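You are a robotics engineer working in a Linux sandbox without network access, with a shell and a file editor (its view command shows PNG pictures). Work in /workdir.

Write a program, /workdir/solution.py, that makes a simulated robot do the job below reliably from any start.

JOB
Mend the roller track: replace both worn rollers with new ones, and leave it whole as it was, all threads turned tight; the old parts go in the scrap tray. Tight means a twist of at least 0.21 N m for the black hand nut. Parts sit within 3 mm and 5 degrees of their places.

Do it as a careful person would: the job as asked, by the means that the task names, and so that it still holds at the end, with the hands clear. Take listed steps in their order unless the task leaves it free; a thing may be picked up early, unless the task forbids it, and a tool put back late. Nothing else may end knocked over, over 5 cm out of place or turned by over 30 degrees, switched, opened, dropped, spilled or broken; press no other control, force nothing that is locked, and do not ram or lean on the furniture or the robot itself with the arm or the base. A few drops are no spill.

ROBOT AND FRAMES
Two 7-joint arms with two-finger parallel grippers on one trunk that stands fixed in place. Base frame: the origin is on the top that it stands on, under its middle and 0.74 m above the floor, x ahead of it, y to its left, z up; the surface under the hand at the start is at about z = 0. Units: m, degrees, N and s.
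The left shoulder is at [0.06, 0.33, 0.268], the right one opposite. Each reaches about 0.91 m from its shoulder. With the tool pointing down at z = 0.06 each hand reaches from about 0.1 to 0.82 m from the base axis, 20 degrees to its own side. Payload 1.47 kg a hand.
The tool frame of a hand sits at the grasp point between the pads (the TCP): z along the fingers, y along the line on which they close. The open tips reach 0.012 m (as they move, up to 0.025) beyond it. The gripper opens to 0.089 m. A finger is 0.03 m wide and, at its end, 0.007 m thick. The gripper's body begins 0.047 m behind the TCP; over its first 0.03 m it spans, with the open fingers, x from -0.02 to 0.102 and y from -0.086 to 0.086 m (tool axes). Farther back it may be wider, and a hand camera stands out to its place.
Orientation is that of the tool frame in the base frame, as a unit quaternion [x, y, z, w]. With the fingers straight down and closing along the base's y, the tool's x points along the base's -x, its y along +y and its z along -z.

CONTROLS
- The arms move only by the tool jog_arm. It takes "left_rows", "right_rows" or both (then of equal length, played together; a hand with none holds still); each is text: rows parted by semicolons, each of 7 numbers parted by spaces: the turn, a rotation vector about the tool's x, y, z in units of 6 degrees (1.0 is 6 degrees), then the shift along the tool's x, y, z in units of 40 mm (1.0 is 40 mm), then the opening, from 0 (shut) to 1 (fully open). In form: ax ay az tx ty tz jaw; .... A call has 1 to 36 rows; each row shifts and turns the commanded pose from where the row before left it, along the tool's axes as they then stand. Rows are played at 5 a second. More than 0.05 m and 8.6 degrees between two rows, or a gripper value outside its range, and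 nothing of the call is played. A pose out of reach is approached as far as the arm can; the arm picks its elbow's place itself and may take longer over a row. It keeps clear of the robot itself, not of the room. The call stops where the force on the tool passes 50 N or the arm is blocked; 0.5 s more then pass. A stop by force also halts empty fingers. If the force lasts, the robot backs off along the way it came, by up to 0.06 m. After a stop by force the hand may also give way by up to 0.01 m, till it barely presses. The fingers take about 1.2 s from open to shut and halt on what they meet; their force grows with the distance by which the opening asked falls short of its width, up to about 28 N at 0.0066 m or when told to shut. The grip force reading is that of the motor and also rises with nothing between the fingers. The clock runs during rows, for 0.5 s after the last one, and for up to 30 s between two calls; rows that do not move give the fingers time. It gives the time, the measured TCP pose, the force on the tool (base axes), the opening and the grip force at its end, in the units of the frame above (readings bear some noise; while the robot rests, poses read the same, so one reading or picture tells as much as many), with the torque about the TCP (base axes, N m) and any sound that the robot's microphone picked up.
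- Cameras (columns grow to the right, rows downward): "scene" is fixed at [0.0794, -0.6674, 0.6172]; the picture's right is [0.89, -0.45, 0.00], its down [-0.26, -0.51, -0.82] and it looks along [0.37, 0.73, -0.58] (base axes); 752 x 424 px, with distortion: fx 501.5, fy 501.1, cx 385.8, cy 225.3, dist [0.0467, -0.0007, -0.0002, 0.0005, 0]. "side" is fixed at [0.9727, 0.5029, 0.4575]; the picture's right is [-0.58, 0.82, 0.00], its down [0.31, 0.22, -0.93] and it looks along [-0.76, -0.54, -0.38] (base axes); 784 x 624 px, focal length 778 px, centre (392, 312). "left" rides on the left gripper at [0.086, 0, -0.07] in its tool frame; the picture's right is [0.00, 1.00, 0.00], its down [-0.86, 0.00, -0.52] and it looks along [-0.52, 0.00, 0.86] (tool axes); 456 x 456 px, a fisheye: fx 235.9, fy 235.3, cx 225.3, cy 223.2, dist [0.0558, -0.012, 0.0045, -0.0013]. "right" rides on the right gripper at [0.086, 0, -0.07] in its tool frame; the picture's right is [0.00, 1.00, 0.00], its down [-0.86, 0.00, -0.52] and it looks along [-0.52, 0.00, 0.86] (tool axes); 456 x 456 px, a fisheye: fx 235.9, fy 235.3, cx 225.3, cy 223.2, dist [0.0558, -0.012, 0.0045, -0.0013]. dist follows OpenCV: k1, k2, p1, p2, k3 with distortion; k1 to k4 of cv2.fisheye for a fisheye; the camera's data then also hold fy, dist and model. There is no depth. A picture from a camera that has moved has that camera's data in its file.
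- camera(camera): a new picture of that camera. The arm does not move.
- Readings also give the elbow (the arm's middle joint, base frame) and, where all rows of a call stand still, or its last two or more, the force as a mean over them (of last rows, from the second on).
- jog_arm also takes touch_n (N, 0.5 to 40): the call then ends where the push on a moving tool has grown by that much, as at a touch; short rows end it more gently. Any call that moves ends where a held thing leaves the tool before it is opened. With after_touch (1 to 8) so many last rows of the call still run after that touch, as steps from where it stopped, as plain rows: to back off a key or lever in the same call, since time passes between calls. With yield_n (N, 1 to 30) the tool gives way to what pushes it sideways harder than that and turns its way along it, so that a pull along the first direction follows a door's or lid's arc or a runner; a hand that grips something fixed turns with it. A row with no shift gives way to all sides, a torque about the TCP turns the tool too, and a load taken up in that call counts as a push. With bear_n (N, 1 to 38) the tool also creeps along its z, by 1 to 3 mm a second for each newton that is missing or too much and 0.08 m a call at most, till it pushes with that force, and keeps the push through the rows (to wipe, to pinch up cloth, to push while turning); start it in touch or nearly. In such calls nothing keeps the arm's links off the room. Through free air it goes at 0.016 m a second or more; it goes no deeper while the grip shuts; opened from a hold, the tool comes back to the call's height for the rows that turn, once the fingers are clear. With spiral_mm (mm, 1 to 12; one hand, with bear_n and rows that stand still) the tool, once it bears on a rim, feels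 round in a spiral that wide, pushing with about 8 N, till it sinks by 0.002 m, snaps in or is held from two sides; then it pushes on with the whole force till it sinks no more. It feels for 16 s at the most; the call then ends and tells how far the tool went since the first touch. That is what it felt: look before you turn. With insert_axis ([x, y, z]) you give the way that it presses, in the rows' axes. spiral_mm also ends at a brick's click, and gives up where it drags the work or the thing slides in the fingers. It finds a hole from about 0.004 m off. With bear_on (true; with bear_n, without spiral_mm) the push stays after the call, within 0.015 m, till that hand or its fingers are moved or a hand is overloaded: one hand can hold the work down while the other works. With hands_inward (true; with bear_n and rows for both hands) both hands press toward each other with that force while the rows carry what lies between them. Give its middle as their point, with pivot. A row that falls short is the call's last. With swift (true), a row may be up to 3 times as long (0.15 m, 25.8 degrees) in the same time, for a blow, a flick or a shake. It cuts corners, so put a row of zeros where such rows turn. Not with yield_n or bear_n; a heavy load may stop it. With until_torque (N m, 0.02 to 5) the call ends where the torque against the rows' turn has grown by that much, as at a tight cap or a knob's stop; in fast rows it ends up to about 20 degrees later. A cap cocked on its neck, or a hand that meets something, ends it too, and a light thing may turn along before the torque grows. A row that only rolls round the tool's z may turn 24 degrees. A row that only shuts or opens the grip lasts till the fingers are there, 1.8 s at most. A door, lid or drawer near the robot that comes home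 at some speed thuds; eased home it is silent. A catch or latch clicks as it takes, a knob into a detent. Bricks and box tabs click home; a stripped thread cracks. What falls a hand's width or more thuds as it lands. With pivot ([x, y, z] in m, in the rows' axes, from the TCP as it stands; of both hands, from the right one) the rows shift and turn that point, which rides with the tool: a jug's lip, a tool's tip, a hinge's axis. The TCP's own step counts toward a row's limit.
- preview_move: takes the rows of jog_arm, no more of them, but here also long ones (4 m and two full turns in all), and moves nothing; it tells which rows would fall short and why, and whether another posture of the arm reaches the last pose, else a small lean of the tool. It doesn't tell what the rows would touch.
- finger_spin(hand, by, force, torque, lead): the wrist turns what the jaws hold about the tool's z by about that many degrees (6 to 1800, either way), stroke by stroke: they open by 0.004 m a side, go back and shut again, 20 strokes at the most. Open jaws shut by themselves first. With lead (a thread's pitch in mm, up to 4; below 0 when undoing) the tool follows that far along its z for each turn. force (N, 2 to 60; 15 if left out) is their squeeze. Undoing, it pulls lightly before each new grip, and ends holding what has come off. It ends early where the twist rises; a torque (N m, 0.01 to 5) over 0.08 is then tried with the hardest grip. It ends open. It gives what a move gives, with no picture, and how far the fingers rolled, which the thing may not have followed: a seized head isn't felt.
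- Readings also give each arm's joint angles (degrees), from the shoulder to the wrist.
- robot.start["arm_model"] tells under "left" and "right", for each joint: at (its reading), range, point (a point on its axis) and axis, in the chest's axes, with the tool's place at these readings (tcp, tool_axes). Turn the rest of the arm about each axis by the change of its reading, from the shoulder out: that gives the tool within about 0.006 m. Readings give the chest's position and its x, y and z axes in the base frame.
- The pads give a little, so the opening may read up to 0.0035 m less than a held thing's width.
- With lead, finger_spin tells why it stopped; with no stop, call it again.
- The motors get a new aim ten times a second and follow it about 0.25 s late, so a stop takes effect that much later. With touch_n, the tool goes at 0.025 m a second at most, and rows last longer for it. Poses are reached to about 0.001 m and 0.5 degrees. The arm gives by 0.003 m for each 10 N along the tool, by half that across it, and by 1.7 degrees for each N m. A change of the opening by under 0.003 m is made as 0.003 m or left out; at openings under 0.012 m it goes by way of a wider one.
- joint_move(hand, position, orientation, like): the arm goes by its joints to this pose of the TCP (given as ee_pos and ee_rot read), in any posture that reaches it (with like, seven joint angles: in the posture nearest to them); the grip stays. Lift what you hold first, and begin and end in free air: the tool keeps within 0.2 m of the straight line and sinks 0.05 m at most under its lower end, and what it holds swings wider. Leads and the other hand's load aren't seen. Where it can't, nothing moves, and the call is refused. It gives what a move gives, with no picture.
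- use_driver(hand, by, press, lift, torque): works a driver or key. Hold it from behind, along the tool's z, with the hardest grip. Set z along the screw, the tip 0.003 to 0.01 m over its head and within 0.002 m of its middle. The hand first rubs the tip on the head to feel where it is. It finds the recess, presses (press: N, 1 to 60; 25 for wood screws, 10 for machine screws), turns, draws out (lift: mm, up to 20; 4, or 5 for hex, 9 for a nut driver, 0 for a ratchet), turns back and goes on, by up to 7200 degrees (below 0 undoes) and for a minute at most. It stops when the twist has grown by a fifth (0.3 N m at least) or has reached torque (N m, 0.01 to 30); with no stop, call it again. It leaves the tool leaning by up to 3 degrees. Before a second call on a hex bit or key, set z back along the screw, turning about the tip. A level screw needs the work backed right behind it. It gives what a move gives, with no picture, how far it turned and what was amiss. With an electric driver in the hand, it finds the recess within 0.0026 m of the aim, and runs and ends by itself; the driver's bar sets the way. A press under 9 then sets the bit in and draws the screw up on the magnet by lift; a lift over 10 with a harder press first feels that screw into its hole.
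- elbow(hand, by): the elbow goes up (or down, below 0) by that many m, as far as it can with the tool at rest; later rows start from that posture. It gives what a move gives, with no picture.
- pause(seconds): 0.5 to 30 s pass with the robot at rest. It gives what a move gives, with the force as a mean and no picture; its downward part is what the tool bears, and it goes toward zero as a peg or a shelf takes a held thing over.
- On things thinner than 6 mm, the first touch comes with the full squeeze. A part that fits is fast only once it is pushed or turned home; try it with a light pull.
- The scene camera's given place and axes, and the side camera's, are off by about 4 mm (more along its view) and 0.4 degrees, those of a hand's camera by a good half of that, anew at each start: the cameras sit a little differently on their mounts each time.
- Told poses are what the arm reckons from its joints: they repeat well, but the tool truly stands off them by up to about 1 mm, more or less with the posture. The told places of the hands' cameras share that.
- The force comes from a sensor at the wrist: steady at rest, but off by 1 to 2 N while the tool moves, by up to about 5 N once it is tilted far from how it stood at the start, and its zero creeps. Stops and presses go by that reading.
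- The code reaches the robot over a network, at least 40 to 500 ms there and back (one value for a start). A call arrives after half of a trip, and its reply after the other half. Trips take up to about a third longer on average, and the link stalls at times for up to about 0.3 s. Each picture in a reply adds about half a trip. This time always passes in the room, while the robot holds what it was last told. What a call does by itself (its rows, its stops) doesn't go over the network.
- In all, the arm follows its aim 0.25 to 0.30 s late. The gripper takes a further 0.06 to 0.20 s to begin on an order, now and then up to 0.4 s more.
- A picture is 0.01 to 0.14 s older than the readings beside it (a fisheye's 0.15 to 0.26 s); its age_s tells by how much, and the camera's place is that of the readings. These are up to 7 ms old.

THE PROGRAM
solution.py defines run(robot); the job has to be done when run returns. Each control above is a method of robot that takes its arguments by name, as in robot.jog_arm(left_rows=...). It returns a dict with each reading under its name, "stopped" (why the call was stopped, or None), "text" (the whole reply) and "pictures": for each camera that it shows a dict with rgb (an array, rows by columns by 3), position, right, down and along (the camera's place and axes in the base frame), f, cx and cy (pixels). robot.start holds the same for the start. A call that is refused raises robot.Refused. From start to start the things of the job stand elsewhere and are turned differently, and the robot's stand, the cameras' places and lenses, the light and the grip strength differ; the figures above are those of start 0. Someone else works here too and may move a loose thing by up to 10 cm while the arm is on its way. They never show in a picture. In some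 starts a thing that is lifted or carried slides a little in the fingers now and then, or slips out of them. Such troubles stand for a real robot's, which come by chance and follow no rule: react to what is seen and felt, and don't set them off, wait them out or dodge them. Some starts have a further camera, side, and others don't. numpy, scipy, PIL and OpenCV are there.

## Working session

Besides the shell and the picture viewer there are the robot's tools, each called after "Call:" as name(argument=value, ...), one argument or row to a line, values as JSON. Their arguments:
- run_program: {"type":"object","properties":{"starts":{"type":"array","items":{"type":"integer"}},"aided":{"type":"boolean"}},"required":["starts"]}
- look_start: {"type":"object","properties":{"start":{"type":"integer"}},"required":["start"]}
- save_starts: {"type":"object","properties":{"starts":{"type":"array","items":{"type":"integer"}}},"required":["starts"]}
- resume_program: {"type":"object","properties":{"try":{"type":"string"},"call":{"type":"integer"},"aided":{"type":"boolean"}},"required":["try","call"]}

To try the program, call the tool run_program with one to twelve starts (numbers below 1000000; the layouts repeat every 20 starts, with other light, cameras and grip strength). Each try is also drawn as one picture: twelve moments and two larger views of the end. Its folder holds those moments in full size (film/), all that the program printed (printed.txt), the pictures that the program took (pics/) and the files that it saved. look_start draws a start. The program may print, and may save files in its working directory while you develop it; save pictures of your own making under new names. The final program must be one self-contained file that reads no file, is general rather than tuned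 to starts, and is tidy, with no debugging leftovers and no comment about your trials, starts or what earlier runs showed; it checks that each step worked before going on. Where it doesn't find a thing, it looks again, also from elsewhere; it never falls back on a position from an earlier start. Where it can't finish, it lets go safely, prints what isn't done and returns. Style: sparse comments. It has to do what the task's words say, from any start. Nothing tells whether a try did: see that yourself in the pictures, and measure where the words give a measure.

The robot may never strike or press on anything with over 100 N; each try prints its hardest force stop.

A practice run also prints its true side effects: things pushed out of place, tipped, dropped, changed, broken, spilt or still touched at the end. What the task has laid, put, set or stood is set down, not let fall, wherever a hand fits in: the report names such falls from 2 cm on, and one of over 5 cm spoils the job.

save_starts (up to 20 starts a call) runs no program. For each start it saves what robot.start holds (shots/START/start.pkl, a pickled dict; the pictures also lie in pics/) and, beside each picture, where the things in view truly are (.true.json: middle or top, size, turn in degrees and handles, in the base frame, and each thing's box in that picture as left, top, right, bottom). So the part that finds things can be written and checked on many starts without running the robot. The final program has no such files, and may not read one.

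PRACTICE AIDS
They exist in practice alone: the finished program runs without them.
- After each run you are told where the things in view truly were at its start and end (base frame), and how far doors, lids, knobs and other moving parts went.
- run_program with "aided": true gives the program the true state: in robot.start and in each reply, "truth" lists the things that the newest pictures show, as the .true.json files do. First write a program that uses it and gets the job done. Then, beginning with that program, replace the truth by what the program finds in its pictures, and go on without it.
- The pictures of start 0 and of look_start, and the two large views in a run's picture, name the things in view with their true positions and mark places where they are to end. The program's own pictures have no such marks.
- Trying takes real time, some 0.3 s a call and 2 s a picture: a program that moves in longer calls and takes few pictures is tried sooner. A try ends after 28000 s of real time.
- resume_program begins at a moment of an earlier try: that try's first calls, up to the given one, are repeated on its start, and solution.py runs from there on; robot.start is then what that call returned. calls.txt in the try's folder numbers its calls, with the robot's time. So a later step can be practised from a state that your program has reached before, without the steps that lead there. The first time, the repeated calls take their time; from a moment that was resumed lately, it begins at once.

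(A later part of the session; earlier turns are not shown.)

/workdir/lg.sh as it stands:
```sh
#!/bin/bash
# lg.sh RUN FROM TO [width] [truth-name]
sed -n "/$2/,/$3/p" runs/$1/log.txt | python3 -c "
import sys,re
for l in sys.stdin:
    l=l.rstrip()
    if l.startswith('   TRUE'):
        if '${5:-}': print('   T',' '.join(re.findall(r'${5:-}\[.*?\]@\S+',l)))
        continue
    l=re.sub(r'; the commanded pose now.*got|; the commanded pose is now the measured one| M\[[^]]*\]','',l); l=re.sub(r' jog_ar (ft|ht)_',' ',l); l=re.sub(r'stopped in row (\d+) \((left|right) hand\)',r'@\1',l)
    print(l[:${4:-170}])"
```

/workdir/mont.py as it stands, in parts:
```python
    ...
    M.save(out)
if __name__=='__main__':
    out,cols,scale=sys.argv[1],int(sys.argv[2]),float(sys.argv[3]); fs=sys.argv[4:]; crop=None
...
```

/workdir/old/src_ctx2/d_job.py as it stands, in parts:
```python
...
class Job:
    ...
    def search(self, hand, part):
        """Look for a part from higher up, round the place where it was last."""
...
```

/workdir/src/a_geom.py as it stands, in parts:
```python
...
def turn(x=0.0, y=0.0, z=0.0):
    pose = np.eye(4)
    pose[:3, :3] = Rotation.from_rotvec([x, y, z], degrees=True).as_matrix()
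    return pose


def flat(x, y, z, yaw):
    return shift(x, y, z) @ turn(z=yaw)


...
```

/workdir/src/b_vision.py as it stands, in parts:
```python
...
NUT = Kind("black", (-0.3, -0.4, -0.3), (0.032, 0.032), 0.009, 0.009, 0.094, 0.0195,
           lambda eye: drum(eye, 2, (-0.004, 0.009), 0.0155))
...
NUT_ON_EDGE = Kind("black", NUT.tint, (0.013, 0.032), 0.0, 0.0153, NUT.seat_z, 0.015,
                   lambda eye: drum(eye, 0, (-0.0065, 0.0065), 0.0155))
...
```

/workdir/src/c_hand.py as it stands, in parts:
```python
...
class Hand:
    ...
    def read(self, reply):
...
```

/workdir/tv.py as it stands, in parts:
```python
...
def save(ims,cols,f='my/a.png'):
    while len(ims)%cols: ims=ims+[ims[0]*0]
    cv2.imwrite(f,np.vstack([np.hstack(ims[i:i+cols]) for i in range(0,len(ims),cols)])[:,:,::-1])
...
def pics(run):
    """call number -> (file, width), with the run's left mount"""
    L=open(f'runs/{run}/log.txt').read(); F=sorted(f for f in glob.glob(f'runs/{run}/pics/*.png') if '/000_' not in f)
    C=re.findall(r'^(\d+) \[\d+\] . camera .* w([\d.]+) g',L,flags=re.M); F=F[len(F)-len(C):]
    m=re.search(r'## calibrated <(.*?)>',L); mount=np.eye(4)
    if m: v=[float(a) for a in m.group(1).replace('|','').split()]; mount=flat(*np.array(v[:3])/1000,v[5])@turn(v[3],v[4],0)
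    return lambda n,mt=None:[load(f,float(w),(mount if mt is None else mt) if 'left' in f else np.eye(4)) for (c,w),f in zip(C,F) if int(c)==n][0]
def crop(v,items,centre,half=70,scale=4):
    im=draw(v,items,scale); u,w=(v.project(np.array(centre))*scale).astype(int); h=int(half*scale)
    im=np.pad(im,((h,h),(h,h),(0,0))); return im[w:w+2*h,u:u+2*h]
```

```bash
cd /workdir && ./lg.sh 017_start28 'STEP take off the bridge' 'STEP take off the near rail' 170 bridge | grep -B3 -A6 'slipped'; ./lg.sh 017_start28 'STEP tighten the far' 'TROUBLE.*tight$' 150 nut | grep -v 'rows=[0-9]* <' | grep -v '^   T\|candidate' | cut -c1-130 | head -70
```

```text
119 [579] l rows=7 <429.9 51.1 151.5 | -0.1 0.0 0.1> F[0.1, -0.4, -1.5] w0.032 g28 q[ 17 125  22]
120 [580] l rows=1 <429.7 51.1 154.7 | -0.1 0.0 0.1> F[0.1, -0.3, -1.4] w0.032 g27 q[ 16 124  22]
121 [583] l rows=17 <288.7 474.0 155.9 | 0.0 -0.1 -30.5> F[0.0, -0.7, 0.2] w0.0 g22 q[ 40 161 -78] @14: the held thing left the tool ['heard: thud']
## TROUBLE take off the bridge the bridge has slipped out of the fingers
122 [584] l rows=1 <288.9 474.0 156.1 | 0.1 0.0 -30.5> F[0.1, -0.4, 0.3] w0.0121 g0 q[ 40 161 -78]
## STEP take off the bridge at call 122 cpu 22.475
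123 [585] l elbow by=0.3 <288.9 473.9 156.0 | 0.1 0.0 -30.5> F[0.0, -0.4, 0.3] w0.0121 g0 q[ 38 161 -72]
124 [586] l rows=2 <288.2 473.8 219.5 | 0.2 0.1 -30.4> F[0.4, -0.2, 0.0] w0.066 g0 q[ 45 153 -79]
126 [588] l camera  <288.2 473.8 219.5 | 0.1 -0.1 -30.5> F[0.0, -0.3, 0.2] w0.0884 g0 q[ 45 153 -79]
   T bridge[312, 406, 16]@-117/0
## STEP tighten the far nut at call 425 cpu 39.778
426 [1201] l elbow by=0.3 <370.9 50.3 154.5 | 0.1 0.0 0.0> F[-0.3, -1.0, 0.5] w0.0449 g0 q[ -4 134  40]
430 [1207] l camera  <485.5 619.5 73.0 | 0.0 -0.1 -50.1> F[-0.2, -0.8, 0.4] w0.05 g0 q[ 22 118 -92]
## locate far nut [0.032 0.032] <485.0 620.0 6.5 | 0.0 0.0 -50.0> <484.8 619.6 6.5 | 0.0 0.0 -50.0> 1.000
432 [1210] l rows=7,touch_n=4.0 <484.0 619.2 26.1 | 0.0 -0.1 -50.1> F[-0.3, -0.9, 0.4] w0.05 g0 q[ 28 118 -94]
439 [1219] l camera  <485.0 620.2 72.0 | 0.0 0.0 0.1> F[-0.3, -0.8, 0.3] w0.0296 g28 q[ 23 117 -45]
## in hand far nut <-0.1 0.0 -19.9 | 0.0 0.0 0.0> <0.3 -0.1 -20.3 | 0.0 3.7 0.0> 0.800
440 [1221] l rows=7,touch_n=3.0 <482.8 620.1 36.9 | 0.2 -3.7 -0.1> F[-0.3, -1.2, 0.4] w0.0296 g28 q[ 25 121 -50]
441 [1223] l rows=10,touch_n=3.0 <483.8 620.4 27.3 | 0.2 -3.7 -0.1> F[-0.2, -1.1, 1.1] w0.0296 g28 q[ 27 121 -51] @8: TOUCH
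## down far nut <0.4 0.3 0.6 | 0.2 0.0 -0.1>
446 [1227] l camera  <484.9 620.0 72.7 | -0.2 0.0 0.1> F[-0.4, -0.8, 0.6] w0.05 g0 q[ 23 117 -45]
## locate far nut [0.032 0.032] <485.0 620.0 6.5 | 0.0 0.0 0.0> <485.5 620.6 6.5 | 0.0 0.0 0.0> 1.000
448 [1231] l rows=8,touch_n=4.0 <493.5 620.0 29.4 | -0.0 27.0 0.3> F[-0.6, -1.2, -0.3] w0.05 g0 q[ 46  88 -34]
452 [1239] l rows=11,touch_n=3.0 <464.7 620.6 26.9 | -0.1 -53.0 0.2> F[0.7, -2.2, 2.7] w0.0296 g28 q[  22  136 -156] @9: TOUCH
457 [1245] l camera  <485.3 620.9 220.1 | -0.1 -0.0 -0.1> F[-0.2, -1.0, 0.4] w0.0884 g0 q[  9 107 -34]
461 [1256] l camera  <443.7 501.1 339.4 | -0.0 -0.1 24.2> F[-0.3, -0.8, 0.4] w0.0884 g0 q[-12 111  -1]
464 [1265] l camera  <318.1 661.0 339.4 | -0.1 0.1 52.0> F[0.0, -1.0, 0.3] w0.0884 g0 q[-12 111   2]
467 [1277] l camera  <479.6 300.9 338.8 | 0.2 -0.1 -3.7> F[-0.4, -0.8, 0.5] w0.0884 g0 q[-12 111  -3]
470 [1291] l rows=12,touch_n=4.0 <334.5 4.8 105.1 | -0.2 0.2 -51.3> F[-0.4, -1.2, 0.3] w0.0503 g0 q[  4 136   1] @12: TOUCH
473 [1293] l camera  <334.3 4.1 115.0 | -0.2 0.2 -51.3> F[-0.5, -0.9, 0.3] w0.0503 g0 q[  2 136   0]
## locate far nut [0.032 0.032] <334.6 4.4 35.3 | -1.5 -0.5 -51.3> <336.3 7.3 38.9 | -2.0 1.1 -51.3> 0.536
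477 [1303] l camera  <133.2 743.5 341.2 | -0.2 -0.4 79.8> F[-0.3, -0.9, 0.4] w0.0887 g0 q[-14 111   6]
480 [1314] l camera  <417.1 107.4 341.3 | -0.2 -0.3 -32.0> F[-0.6, -0.9, 0.5] w0.0887 g0 q[-13 110  -6]
483 [1323] l camera  <270.4 -33.1 339.9 | -0.1 0.4 -59.8> F[-0.1, -0.9, 0.3] w0.0887 g0 q[-15 110  -9]
486 [1336] l rows=10,touch_n=4.0 <379.8 74.3 125.6 | -0.1 -0.0 -36.9> F[-0.7, -0.5, 1.7] w0.05 g0 q[ -3 138   0] @9: TOUCH
489 [1338] l camera  <379.3 74.3 135.1 | 0.1 0.0 -36.9> F[0.0, -0.8, 0.4] w0.05 g0 q[ -5 138  -1]
## locate far nut [0.032 0.032] <379.1 74.2 45.3 | -0.3 0.3 -37.0> <378.3 71.8 49.2 | -0.0 -0.2 -37.0> 0.417
## TROUBLE tighten the far nut the far nut is not found
## STEP tighten the far nut at call 490 cpu 85.464
491 [1340] l elbow by=0.3 <379.4 74.6 155.3 | 0.1 0.0 -36.9> F[-0.3, -1.1, 0.2] w0.05 g0 q[ -7 136  -2]
494 [1345] l camera  <485.4 620.6 218.6 | 0.0 0.0 -36.8> F[-0.2, -1.2, 0.5] w0.0887 g0 q[  9 108 -73]
498 [1356] l camera  <334.0 453.2 341.3 | 0.0 0.0 23.7> F[-0.2, -1.0, 0.4] w0.0887 g0 q[-35 129  -2]
501 [1370] l rows=17,touch_n=4.0 <482.3 622.3 70.3 | -0.1 0.0 3.6> F[-0.1, -1.0, 0.3] w0.05 g0 q[ 21 118 -34]
503 [1371] l camera  <482.3 622.3 70.6 | -0.1 0.0 3.6> F[-0.4, -1.1, 0.4] w0.05 g0 q[ 21 118 -34]
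## locate far nut [0.013 0.032] <482.2 622.3 10.8 | -0.1 5.1 3.3> <482.5 620.9 13.2 | -0.0 0.5 -0.7> 0.917
## boss 0.000
507 [1382] l rows=7,touch_n=4.0 <482.4 620.7 28.2 | 0.1 0.2 179.3> F[-0.4, -0.6, 0.5] w0.05 g0 q[ 27 118 134]
514 [1394] l camera  <484.8 620.0 73.9 | 0.1 0.2 -0.1> F[-0.4, -1.0, -0.1] w0.0292 g28 q[ 21 117 -36]
## in hand far nut <-0.3 0.0 -14.1 | 0.0 0.0 0.0> <-2.2 -0.1 -13.2 | 0.0 -2.8 -0.0> 0.800
515 [1397] l rows=8,touch_n=3.0 <487.6 620.6 37.6 | 0.2 2.7 -0.1> F[-0.3, -0.9, -0.1] w0.0292 g28 q[ 26 115 -35]
516 [1399] l rows=9,touch_n=3.0 <488.5 620.3 27.4 | 0.2 2.7 -0.1> F[-0.5, -0.8, 0.4] w0.0292 g28 q[ 28 115 -35] @7: TOUCH
## down far nut <0.7 0.2 -0.9 | 0.2 -0.0 -0.1>
521 [1403] l camera  <484.7 620.3 75.0 | -0.2 0.1 0.3> F[-0.2, -0.9, 0.1] w0.0496 g0 q[ 21 117 -36]
## locate far nut [0.013 0.032] <485.0 620.0 15.3 | 0.0 0.0 0.0> <485.6 620.4 15.2 | -0.1 0.0 -1.7> 0.786
523 [1407] l rows=8,touch_n=4.0 <493.7 620.5 37.8 | -0.1 27.2 -1.6> F[-0.7, -0.5, -0.5] w0.0496 g0 q[ 43  88 -27]
527 [1414] l rows=11,touch_n=3.0 <464.0 620.9 27.0 | -0.2 -53.2 -1.5> F[0.5, -2.2, 3.0] w0.0296 g28 q[  29  134 -163] @9: TOUCH
532 [1422] l camera  <485.8 620.4 219.8 | -0.1 0.3 -1.8> F[-0.3, -0.7, 0.3] w0.0884 g0 q[ 11 107 -32]
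536 [1430] l camera  <334.0 452.0 339.7 | -0.2 -0.1 24.0> F[-0.5, -0.5, 0.0] w0.0884 g0 q[-41 129 -20]
539 [1442] l rows=16,touch_n=4.0 <482.1 616.2 78.5 | 0.1 -0.0 34.2> F[-0.2, -0.5, 0.3] w0.0496 g0 q[ 23 118  13]
541 [1443] l camera  <482.1 616.6 78.9 | 0.1 -0.1 34.2> F[-0.1, -0.6, 0.2] w0.0496 g0 q[ 23 118  13]
## locate far nut [0.013 0.032] <481.3 615.7 14.3 | 0.2 0.1 34.3> <482.6 618.2 8.6 | 0.4 22.8 36.4> 0.655
545 [1450] l camera  <245.6 566.7 339.5 | 0.3 0.0 52.0> F[-0.2, -0.8, 0.3] w0.0884 g0 q[-37 129 -13]
548 [1462] l rows=16,touch_n=4.0 <478.8 620.6 79.4 | -0.0 -0.1 34.8> F[-0.3, -0.8, 0.3] w0.0496 g0 q[ 23 118  13]
550 [1463] l camera  <478.7 620.5 79.3 | -0.0 -0.1 34.8> F[-0.4, -0.8, 0.3] w0.0496 g0 q[ 23 118  13]
## locate far nut [0.013 0.032] <478.3 619.6 14.7 | -0.2 0.4 34.7> <483.3 619.8 6.8 | -0.7 -34.0 97.1> 0.893
553 [1472] l rows=18,touch_n=4.0 <483.4 619.8 67.2 | 0.0 0.0 97.0> F[-0.3, -0.5, 0.6] w0.0496 g0 q[ 24 118  74]
555 [1473] l camera  <483.0 619.8 66.8 | -0.1 -0.1 97.0> F[-0.3, -0.8, 0.3] w0.0496 g0 q[ 24 118  74]
## locate far nut [0.032 0.032] <483.3 619.8 6.8 | -0.7 -34.0 97.1> <483.7 619.1 3.6 | 0.4 0.9 97.1> 1.000
## boss 0.625
557 [1476] l rows=8,touch_n=4.0 <483.4 619.2 22.8 | -0.1 -0.1 97.0> F[-0.3, -0.8, 0.7] w0.0496 g0 q[ 30 118  78]
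564 [1487] l camera  <489.5 50.8 144.1 | -0.3 0.2 -0.1> F[-0.4, -0.6, 0.0] w0.0304 g28 q[ 24 114  50]
## in hand far nut <-0.3 0.0 -20.9 | 0.0 0.0 0.0> <-0.8 -0.0 -20.8 | 0.0 2.4 -0.0> 0.733
566 [1490] l rows=7,touch_n=3.0 <488.7 51.1 118.6 | 0.1 -2.4 -0.1> F[-0.4, -0.8, 0.3] w0.0304 g28 q[ 25 117  54]
## insert far nut 0 <0.0 0.3 -3.8 | 0.1 -0.0 -0.2>
572 [1556] l finger by=1800,force=15,lead=1.25,torque=0.3 <489.5 51.2 122.9 | 0.0 0.3 129.1> F[-0.6, -0.8, 0.1] w0.026 g0 q[  30  
573 [1626] l finger by=1800,force=15,lead=1.25,torque=0.3 <488.6 50.2 123.1 | 0.1 -0.3 138.7> F[-0.5, -1.1, 0.0] w0.0269 g0 q[  22
574 [1686] l finger by=1800,force=15,lead=1.25,torque=0.3 <488.2 51.8 124.5 | -0.6 -0.2 138.9> F[-0.6, -1.1, 0.1] w0.0269 g0 q[  2
575 [1751] l finger by=1800,force=15,lead=1.25,torque=0.3 <488.9 50.5 124.8 | -0.4 0.5 138.1> F[-0.5, -1.2, 0.3] w0.0281 g0 q[  20
576 [1772] l finger by=90,force=15,torque=0.3 <487.9 51.1 124.5 | 0.0 0.9 167.9> F[-0.5, -1.2, 0.2] w0.0264 g0 q[  18  117 -148]  
## TROUBLE tighten the far nut the far nut has not become tight
```

```bash
cd /workdir && grep -n -B2 '## boss' runs/017_start28/log.txt | grep -o '^[0-9]*-   TRUE\|## locate.*\|nut\[[^ ]*[^ ]* [^ ]* [^ ]*\|## boss.*' | grep -v TRUE | paste -sd' ' | sed 's/## boss \([0-9.]*\)/BOSS \1\n/g' | cut -c1-250; cat > t_nut.py <<'E'
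exec(open('tv.py').read())
def pose(s):
    v=[float(a) for a in s.replace('|','').split()]; return flat(*np.array(v[:3])/1000,v[5])@turn(v[3],v[4],0)
def cases(run):
    L=open(f'runs/{run}/log.txt').read().split('\n'); P=pics(run)
    for i,l in enumerate(L):
        if l.startswith('## boss'):
            m=re.search(r'\[(.*?)\] <.*?> <(.*?)>',L[i-1]); c=int(L[i-3].split()[0]); p=pose(m.group(2))
            T=[(norm(np.array(eval(a))/1000-p[:3,3]),b) for a,b in re.findall(r'nut(\[.*?\])@(\S+)',L[i-2])]
            yield c,P(c),(NUT if m.group(1).startswith('0.032') else NUT_ON_EDGE),p,min(T)[1],l
if __name__=='__main__':
    ims=[]
    for c,v,k,p,t,l in cases('017_start28'): ims.append(crop(v,[],p[:3,3],45,3)); print(c,t,l)
    for c,v,k,p,t,l in cases('017_start22'): ims.append(crop(v,[],p[:3,3],45,3)); print(c,t,l); break
    P=pics('017_start28')
    for c in (457,461,464,532,536,545): ims.append(crop(P(c),[],(0.483,0.62,0.012),22.5,6))
    save(ims,5)
E
python3 t_nut.py
```

```text
nut[514, 645, 15]@-122/90 nut[489, 50, 94]@-90/0 ## locate near nut [0.013 0.032] <511.0 647.8 11.4 | 0.2 -4.1 -30.1> <511.3 646.2 15.4 | 0.0 -1.9 -32.1> 0.845 BOSS 0.042
 nut[468, 498, 15]@90/90 nut[539, 752, 9]@-152/180 ## locate far nut [0.032 0.032] <538.1 752.8 4.8 | 0.4 -3.1 41.1> <538.1 752.8 4.8 | 0.5 -2.7 41.1> 1.000 BOSS 0.000
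 nut[498, 486, 9]@103/0 nut[486, 620, 9]@109/180 ## locate near nut [0.032 0.032] <497.3 486.1 10.0 | -0.3 0.1 19.8> <497.1 486.1 9.3 | -0.3 -0.1 19.8> 1.000 BOSS 1.000
 nut[371, 50, 94]@58/0 nut[482, 621, 15]@90/90 ## locate far nut [0.013 0.032] <482.2 622.3 10.8 | -0.1 5.1 3.3> <482.5 620.9 13.2 | -0.0 0.5 -0.7> 0.917 BOSS 0.000
 ## locate far nut [0.032 0.032] <483.3 619.8 6.8 | -0.7 -34.0 97.1> <483.7 619.1 3.6 | 0.4 0.9 97.1> 1.000 BOSS 0.625
 nut[371, 50, 94]@58/0 nut[489, 50, 94]@-67/180 ## locate far nut [0.032 0.032] <488.3 50.8 88.5 | -0.2 0.1 -33.2> <488.3 50.7 88.5 | -0.7 0.1 -33.2> 0.988 BOSS 0.000
 nut[371, 50, 94]@58/0 nut[350, 481, 15]@-10/90 ## locate far nut [0.013 0.032] <349.5 483.6 13.6 | -0.1 1.4 82.7> <349.7 484.2 15.6 | -0.0 1.4 81.4> 1.000 BOSS 0.833
 nut[371, 50, 94]@58/0 nut[350, 482, 9]@-76/0 ## locate far nut [0.032 0.032] <349.3 482.6 9.3 | -0.3 -0.2 27.8> <349.3 482.2 8.8 | 0.6 -0.4 27.8> 0.988 BOSS 1.000

51 -122/90 ## boss 0.042
93 -152/180 ## boss 0.000
400 103/0 ## boss 1.000
503 90/90 ## boss 0.000Traceback (most recent call last):
  File "/workdir/t_nut.py", line 13, in <module>
    for c,v,k,p,t,l in cases('017_start28'): ims.append(crop(v,[],p[:3,3],45,3)); print(c,t,l)
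                       ~~~~~^^^^^^^^^^^^^^^
  File "/workdir/t_nut.py", line 10, in cases
    yield c,P(c),(NUT if m.group(1).startswith('0.032') else NUT_ON_EDGE),p,min(T)[1],l
                                                                            ~~~^^^
ValueError: min() iterable argument is empty
```

View /workdir/my/a.png

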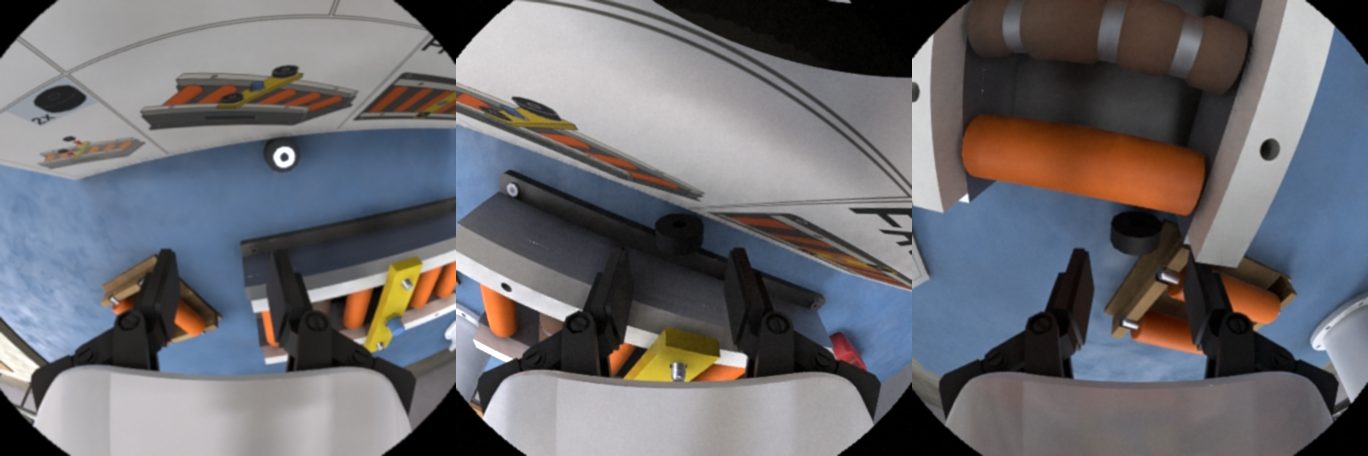

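```bash
cd /workdir && sed -i 's/min(T)\[1\]/min(T+[(9,"?")])[1]/' t_nut.py && python3 t_nut.py
```

```text
51 -122/90 ## boss 0.042
93 -152/180 ## boss 0.000
400 103/0 ## boss 1.000
503 90/90 ## boss 0.000
555 ? ## boss 0.625
585 -67/180 ## boss 0.000
616 -10/90 ## boss 0.833
645 -76/0 ## boss 1.000
51 92/90 ## boss 0.208
```

View /workdir/my/a.png

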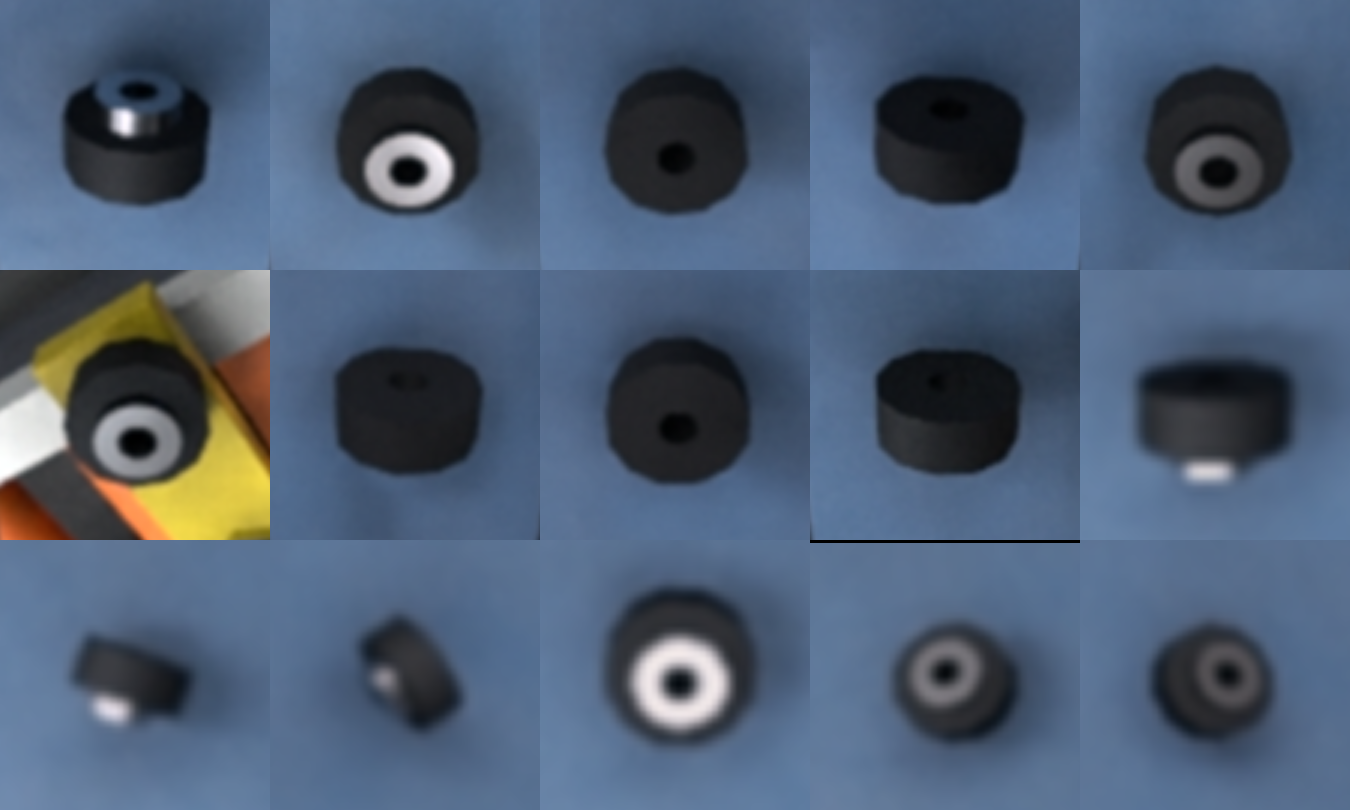

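```bash
cd /workdir && wc -l src/*.py && cat src/a_geom.py src/b_vision.py
```

```text
  101 src/a_geom.py
  297 src/b_vision.py
  227 src/c_hand.py
  487 src/d_job.py
  102 src/z_dev.py
 1214 total
"""Mend the roller track.

The nuts, the bridge and the rails are taken off and laid on free spots of the table, the worn
rollers go to the scrap tray, the new ones into their slots, and the track is built up again.
Poses are 4 x 4 matrices in the base frame; lengths are in m and angles in degrees.
"""
import math

import cv2
import numpy as np
from numpy.linalg import inv, norm
from scipy import ndimage
from scipy.optimize import least_squares
from scipy.spatial.transform import Rotation

# The track's frame: x along the rollers, y along the rails, origin on the table under its middle.
STUD_X = 0.059
PIN_Y = 0.104
SLOTS_Y = (np.arange(6) - 2.5) * 0.052
STUD_TOP = 0.099
TRACK_SIZE = (0.18, 0.32)
CRADLE_SIZE = (0.14, 0.11)
CRADLE_Z = 0.025
TRAY_SIZE = (0.19, 0.15)
TRAY_FLOOR = 0.004
TRAY_RIM = 0.035
TIPPING_ROOM = (0.38, 0.08)
THREAD_LENGTH = 0.0075
THREAD_PITCH_MM = 1.25
TIGHT_NM = 0.3

ATTEMPTS = 6
FULL_OPENING = 0.089
CARRY_Z = 0.155
HIGH_Z = 0.34
TABLE_RGB = np.array([90.0, 115.0, 148.0])
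FINGERS = np.array([(0, y, 0) for y in (-0.025, 0.025)])
GRIPPER = np.array([(x, y, 0) for x in (0.0, 0.06) for y in (-0.035, 0.0, 0.035)])
FINGERS_DOWN = np.diag([1.0, -1.0, -1.0, 1.0])


class Trouble(Exception):
    """A step has not worked."""


def shift(x=0.0, y=0.0, z=0.0):
    pose = np.eye(4)
    pose[:3, 3] = x, y, z
    return pose


def turn(x=0.0, y=0.0, z=0.0):
    pose = np.eye(4)
    pose[:3, :3] = Rotation.from_rotvec([x, y, z], degrees=True).as_matrix()
    return pose


def flat(x, y, z, yaw):
    return shift(x, y, z) @ turn(z=yaw)


def nudge(six):
    return shift(*six[:3]) @ turn(*six[3:6])


def as_six(pose):
    return np.r_[pose[:3, 3], Rotation.from_matrix(pose[:3, :3]).as_rotvec(degrees=True)]


def apply(pose, points):
    return np.asarray(points) @ pose[:3, :3].T + pose[:3, 3]


def wrap(angle, period=360.0):
    return (angle + period / 2) % period - period / 2


def yaw_of(pose):
    return math.degrees(math.atan2(pose[1, 0], pose[0, 0]))


def lean_of(pose):
    return as_six(turn(z=-yaw_of(pose)) @ pose)[3:]


def at_height(pose, z):
    return shift(z=z - pose[2, 3]) @ pose


def apart(a, b):
    return norm(a[:2, 3] - b[:2, 3])


def spine(size):
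    return np.linspace((-0.5, 0, 0), (0.5, 0, 0), 15) * (size[0] - size[1])


def within(pose, frame, size, margin):
    return (np.abs(apply(inv(frame), pose[:3, 3]))[:2] < np.array(size) / 2 + margin).all()


# ---------------------------------------------------------------- pictures

def tip_reach(opening):
    return np.interp(opening, [0.0, 0.02, 0.032, 0.045, 0.06, 0.089], [0.0244, 0.0254, 0.025, 0.0235, 0.0212, 0.0127])


def colour_masks(rgb):
    hue, sat, val = cv2.split(cv2.cvtColor(np.ascontiguousarray(rgb, np.float32), cv2.COLOR_RGB2HSV))
    hue = wrap(hue)
    return {
        "table": (hue > -165) & (hue < -128) & (sat > 0.22) & (val > 45),
        "white": (sat < 0.2) & (val > 140),
        "yellow": (hue > 41) & (hue < 66) & (sat > 0.42) & (val > 70),
        "orange": (hue > 10) & (hue < 29) & (sat > 0.58) & (val > 85),
        "brown": (hue > -5) & (hue < 27) & (sat > 0.14) & (sat < 0.52) & (val > 30) & (val < 170),
        "red": (hue > -20) & (hue < 9) & (sat > 0.32) & (val > 45),
        "black": (sat < 0.24) & (val < 95),
    }


class View:
    """A white-balanced picture of a hand camera, with the pose and opening of that hand."""

    def __init__(self, picture, tool, opening, mount, gains):
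        self.lens = picture["f"], picture["fy"], picture["cx"], picture["cy"], np.array(picture["dist"])
        self.told = shift(*picture["position"])
        axes = np.array([picture["right"], picture["down"], picture["along"]]).T
        self.told[:3, :3] = Rotation.from_matrix(axes).as_matrix()
        self.camera = self.told @ mount
        self.tool, self.opening = tool, opening
        rgb = cv2.GaussianBlur(np.asarray(picture["rgb"], np.float32), (0, 0), 0.7)
        table = colour_masks(rgb * gains)["table"]
        self.gains = TABLE_RGB / np.median(rgb[table], axis=0) if table.mean() > 0.04 else gains
        self.rgb = (rgb * self.gains).astype(np.float32)

    def pixels(self, local):
        fx, fy, cx, cy, k = self.lens
        radius = np.hypot(local[..., 0], local[..., 1]) + 1e-12
        t = np.arctan2(radius, local[..., 2])
        scale = t * (1 + k[0] * t**2 + k[1] * t**4 + k[2] * t**6 + k[3] * t**8) / radius
        return np.stack([cx + fx * scale * local[..., 0], cy + fy * scale * local[..., 1]], -1)

    def project(self, points):
        return self.pixels(apply(inv(self.camera), points))

    def sees(self, points):
        """Which points lie in the picture and are not hidden by the gripper."""
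        local = apply(inv(self.camera), points)
        uv = self.pixels(local)
        size = np.array(self.rgb.shape[1::-1])
        seen = (local[..., 2] > 0) & (uv > 3).all(-1) & (uv < size - 4).all(-1)
        seen &= norm(uv - size / 2, axis=-1) < 0.57 * size[0]
        to_tool = inv(self.tool)
        eye = apply(to_tool, self.camera[:3, 3])
        ray = apply(to_tool, points) - eye
        run = np.minimum(ray[..., 0], -1e-9)
        seen &= eye[2] + ray[..., 2] * (0.037 - eye[0]) / run > -0.0492
        tip = tip_reach(self.opening)
        for x in (0.017, 0.006, -0.006, -0.017):
            t = (x - eye[0]) / run
            out = np.abs(eye[1] + t * ray[..., 1]) - self.opening / 2
            back = tip - (eye[2] + t * ray[..., 2])
            thick = np.interp(back, [0.0, 0.015, 0.035, 0.06], [0.009, 0.014, 0.024, 0.07])
            seen &= ~((t < 1) & (back > -0.002) & (out > -0.0015) & (out < thick))
        return seen

    def sample(self, uv, image=None):
        uv = uv.astype(np.float32)
        return cv2.remap(self.rgb if image is None else image, uv[..., 0], uv[..., 1], cv2.INTER_LINEAR)

    def colours_at(self, points):
        """Colour masks at a grid of points, and where they are valid."""
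        seen = self.sees(points)
        masks = colour_masks(self.sample(self.project(points)))
        return {name: mask & seen for name, mask in masks.items()}, seen

    def share(self, colour, pose, size):
        """How much of a flat patch shows that colour."""
        masks, seen = self.colours_at(apply(pose, grid((0, 0), 0.5, 0.05, 0.0) * (*size, 0)))
        return masks[colour].sum() / max(1, seen.sum())


def grid(centre, half, cell, z):
    steps = np.arange(-round(half / cell), round(half / cell) + 1) * cell
    x, y = np.meshgrid(centre[0] + steps, centre[1] + steps, indexing="ij")
    return np.stack([x, y, np.full_like(x, z)], -1)


def find_bars(view, colour, size, z, centre, half, offsets=(0.0,), least=0.55):
    """Coloured bars of that size at height z, best first, as (score, x, y, yaw)."""
    cell = 0.002 if half < 0.32 else 0.003
    points = grid(centre, half, cell, z)
    masks, seen = view.colours_at(points)
    mask, seen = masks[colour].astype(np.float32), seen.astype(np.float32)
    rim = 0.012
    local = grid((0, 0), math.hypot(size[0] / 2, size[1] / 2 + max(offsets)) + rim, cell, 0.0)
    best, best_yaw = np.zeros_like(mask), np.zeros_like(mask)
    step = 180 if size[0] == size[1] else min(6.0, 0.6 / size[0])
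    for yaw in np.arange(0, 180, step):
        along, across, _ = np.moveaxis(apply(turn(z=-yaw), local), -1, 0)
        if size[0] == size[1]:
            outside = np.hypot(along, across) - size[0] / 2
        else:
            across = np.min([np.abs(across - offset) for offset in offsets], axis=0)
            outside = np.maximum(np.abs(along) - size[0] / 2, across - size[1] / 2)
        shares = []
        for zone in (outside <= 0, (outside > 0.002) & (outside < rim)):
            kernel = (zone / zone.sum()).astype(np.float32)
            hit, valid = (cv2.filter2D(a, -1, kernel, borderType=cv2.BORDER_CONSTANT) for a in (mask, seen))
            shares.append(hit / np.maximum(valid, 0.75))
        score = shares[0] - shares[1]
        best_yaw[score > best] = yaw
        best = np.maximum(best, score)
    found = []
    while best.max() > least:
        i = np.unravel_index(best.argmax(), best.shape)
        found.append((best[i], *points[i][:2], best_yaw[i]))
        local = np.abs(apply(inv(flat(*points[i], best_yaw[i])), points))
        best[(local[..., 0] < size[0] * 0.7) & (local[..., 1] < size[1] * 0.9)] = 0
    return found


# An outline is a set of points on a part's edges, each with the direction that leads off the part.

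def segment(a, b, count, outward):
    t = (np.arange(count)[:, None] + 0.5) / count
    return np.hstack([np.array(a) * (1 - t) + np.array(b) * t, np.tile(outward, (count, 1))])


def ring(centre, radius, count, sign=1.0, axes=(0, 1)):
    angle = (np.arange(count) + 0.5) * 2 * np.pi / count
    radial = np.zeros((count, 3))
    radial[:, axes[0]], radial[:, axes[1]] = np.cos(angle), np.sin(angle)
    return np.hstack([centre + radial * radius, radial * sign])


def plate(length, width, z, holes=()):
    x, y = length / 2, width / 2
    pieces = [segment((-x + 0.003, s * y, z), (x - 0.003, s * y, z), 30, (0, s, 0)) for s in (-1, 1)]
    pieces += [segment((s * x, -y * 0.8, z), (s * x, y * 0.8, z), 8, (s, 0, 0)) for s in (-1, 1)]
    pieces += [ring((place, 0, z), bore / 2, 14, -1.0) for place, bore in holes]
    return np.vstack(pieces)


def drum(eye, axis, ends, radius):
    """The silhouette of a cylinder about one of the frame's axes."""
    across = [i for i in range(3) if i != axis]
    unit = np.eye(3)[axis]
    pieces = []
    for end, sign in zip(ends, (-1, 1)):
        circle = ring(unit * end, radius, 36, axes=across)
        to_eye = eye - circle[:, :3]
        side, face = (to_eye * circle[:, 3:]).sum(1) > 0, sign * to_eye[:, axis] > 0
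        circle[:, 3:] += sign * unit * np.where(side, 1.0, 0.0)[:, None]
        pieces.append(circle[side != face])
    distance = norm(eye[across])
    if distance > radius * 1.2:
        for sign in (-1, 1):
            angle = math.atan2(eye[across[1]], eye[across[0]]) + sign * math.acos(radius / distance)
            radial = np.zeros(3)
            radial[across] = math.cos(angle), math.sin(angle)
            count = int((ends[1] - ends[0]) / 0.004)
            pieces.append(segment(unit * ends[0] + radial * radius, unit * ends[1] + radial * radius, count, radial))
    return np.vstack(pieces)


class Kind:
    """What a sort of part looks like and how it is held. Its frame has x along it and z up."""

    def __init__(self, colour, tint, size, top, bottom, seat_z, grip_z, outline):
        self.colour, self.tint = colour, np.array(tint, np.float32)
        self.size, self.top, self.bottom = size, top, bottom
        self.seat_z, self.grip_z, self.outline = seat_z, grip_z, outline
        self.round = size[0] == size[1]
        # How far its pose may be off (x, y, z, roll, pitch, yaw) in each situation.
        if self.round:
            self.lying = [0.01, 0.01, 0.0003, 0, 0, 0]
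            self.fallen = [0.01, 0.01, 0.01, 3, 3, 0]
            self.held = [0.003, 0.0005, 0.005, 0, 5, 0]
            self.seated = [0.0005, 0.0005, 0.004, 0, 0, 0]
        else:
            self.lying = [0.01, 0.01, 0.001, 0.3, 0.3, 5]
            self.fallen = [0.01, 0.01, 0.01, 0, 6, 5]
            self.held = [0.01, 0.0007, 0.007, 0.3, 8, 0.7]
            self.seated = [0.005, 0.005, 0, 0, 0.5, 3]


RAIL = Kind("white", (0.1, 0.3, 0.6), (0.3, 0.018), 0.009, 0.009, 0.064, 0.0195,
            lambda eye: plate(0.3, 0.018, 0.009, [(-PIN_Y, 0.0068), (0.0, 0.0092), (PIN_Y, 0.0068)]))
BRIDGE = Kind("yellow", (-0.5, 1.5, -1.0), (0.156, 0.032), 0.006, 0.006, 0.079, 0.0215,
              lambda eye: plate(0.156, 0.032, 0.006, [(-STUD_X, 0.0094), (STUD_X, 0.0094)]))
NUT = Kind("black", (-0.3, -0.4, -0.3), (0.032, 0.032), 0.009, 0.009, 0.094, 0.0195,
           lambda eye: drum(eye, 2, (-0.004, 0.009), 0.0155))
UPTURNED_NUT = Kind("black", NUT.tint, NUT.size, 0.0065, 0.0065, NUT.seat_z, 0.021,
                    lambda eye: drum(eye, 2, (-0.0065, 0.0065), 0.0155))
NUT_ON_EDGE = Kind("black", NUT.tint, (0.013, 0.032), 0.0, 0.0153, NUT.seat_z, 0.015,
                   lambda eye: drum(eye, 0, (-0.0065, 0.0065), 0.0155))
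NUTS = (NUT, UPTURNED_NUT, NUT_ON_EDGE)
ROLLER = Kind("orange", (1.0, -1.0, 0.0), (0.094, 0.028), 0.0, 0.014, 0.046, 0.013,
              lambda eye: drum(eye, 0, (-0.0473, 0.0473), 0.014))
WORN = Kind("brown", (1.0, 0.0, -1.0), (0.094, 0.028), 0.0, 0.014, 0.046, 0.013, ROLLER.outline)
TRAY = Kind("red", (1.0, -1.0, 0.0), TRAY_SIZE, 0.0, TRAY_RIM, TRAY_RIM, 0.0,
            lambda eye: plate(*TRAY_SIZE, 0.0))


def match_edges(view, kind, to_camera, reach):
    """For each visible outline point, the nearby pixel where the part's tint falls off most."""
    outline = kind.outline(inv(to_camera)[:3, 3])
    outline = outline[view.sees(apply(view.camera @ to_camera, outline[:, :3]))]
    if not len(outline):
        return np.zeros((0, 3)), np.zeros((0, 2)), np.zeros((0, 2)), 0
    points = outline[:, :3]
    uv = view.pixels(apply(to_camera, points))
    normal = view.pixels(apply(to_camera, points + 2e-4 * outline[:, 3:])) - uv
    normal /= norm(normal, axis=1, keepdims=True) + 1e-12
    steps = np.arange(-reach - 1, reach + 1.01, 0.5)
    profile = view.sample(uv[:, None] + steps[None, :, None] * normal[:, None], view.rgb @ kind.tint)
    fall, steps = profile[:, :-4] - profile[:, 4:], steps[2:-2]
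    top = (fall * np.exp(-0.5 * (steps / reach) ** 2)).argmax(1)
    rows = np.arange(len(points))
    for _ in range(2):
        top = np.clip(top, 1, len(steps) - 2)
        top += np.stack([fall[rows, top + d] for d in (-1, 0, 1)]).argmax(0) - 1
    inner = np.clip(top, 1, len(steps) - 2)
    before, peak, after = (fall[rows, inner + d] for d in (-1, 0, 1))
    offset = steps[inner] + 0.25 * (after - before) / np.maximum(2 * peak - before - after, 1e-3)
    good = (top == inner) & (peak > 7)
    return points[good], (uv + offset[:, None] * normal)[good], normal[good], len(points)


def fit_edges(sights, spread, reaches):
    """Fit parameters, about 0 with that spread, to (view, kind, parameters -> pose in camera) sights.

    Returns them with the share of the visible outline that found an edge.
    """
    spread = np.r_[spread, 0.3]
    free = spread > 0
    values = np.zeros(len(spread))

    def misses(scaled):
        values[free] = scaled * spread[free]
        return np.concatenate([((view.pixels(apply(pose(values), points)) - uv) * normal).sum(1) + values[-1]
                               for (view, _, pose), (points, uv, normal, _) in zip(sights, matches)])

    def residuals(scaled):
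        miss = misses(scaled)
        return np.r_[np.sign(miss) * soft * np.sqrt(np.log1p((miss / soft) ** 2)), scaled * 0.7]

    scaled = np.zeros(free.sum())
    for reach in reaches:
        matches = [match_edges(view, kind, pose(values), reach) for view, kind, pose in sights]
        soft = max(0.5, reach / 3)
        scaled = least_squares(residuals, scaled, method="lm", max_nfev=12 * (len(scaled) + 1)).x
        miss = misses(scaled)
    return values[:-1], (np.abs(miss) < 1.0).sum() / max(30, sum(match[3] for match in matches))


def refine(views, kind, guess, spread, reaches=(8, 5, 3, 2)):
    """The part's pose, and how well its outline fits there."""
    sights = [(view, kind, lambda v, start=inv(view.camera) @ guess: start @ nudge(v)) for view in views]
    values, support = fit_edges(sights, spread, reaches)
    return guess @ nudge(values), support


def refine_stray(views, kind, guess):
    """As refine, for a part that may have fallen over; the kind comes first and tells how it lies."""
    if kind not in NUTS:
        return (kind, *refine(views, kind, guess, kind.fallen))
    guess = flat(*guess[:3, 3], yaw_of(guess))
    trials = [(NUT, guess)] + [(NUT_ON_EDGE, guess @ turn(z=yaw)) for yaw in range(-60, 91, 30)]
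    return max(((k, *refine(views, k, pose, k.fallen)) for k, pose in trials), key=lambda fit: fit[2] + 0.05 * fit[0].round)


def orient_nut(view, kind, pose):
    """The bright boss marks the underside. A nut on edge gets the x axis that leads away from it."""
    face = pose @ (shift(z=0.012) if kind.round else shift(0.0095) @ turn(y=90))
    masks, _ = view.colours_at(apply(face, ring(np.zeros(3), 0.0065, 24)[None, :, :3]))
    note("boss", masks["black"].mean())
    if masks["black"].mean() > 0.6:
        return kind, pose
    return (UPTURNED_NUT, pose @ shift(z=0.0025)) if kind.round else (kind, pose @ turn(z=180))


def rail_seat(track, side):
    return track @ flat(side * STUD_X, 0, RAIL.seat_z, -90)


def calibrate(views, track):
    """The camera's true mounting and the track's pose, from several views of the rails."""
    def sight(view, side):
        return view, RAIL, lambda v: inv(view.told @ nudge(v)) @ rail_seat(track @ flat(*v[6:10]), side)

    sights = [sight(view, side) for view in views for side in (-1, 1)]
    spread = [0.003] * 3 + [0.4] * 3 + [0.01, 0.01, 0.0002, 2.0]
    values, support = fit_edges(sights, spread, (12, 8, 4, 2, 2))
    return nudge(values), track @ flat(*values[6:10]), support
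```

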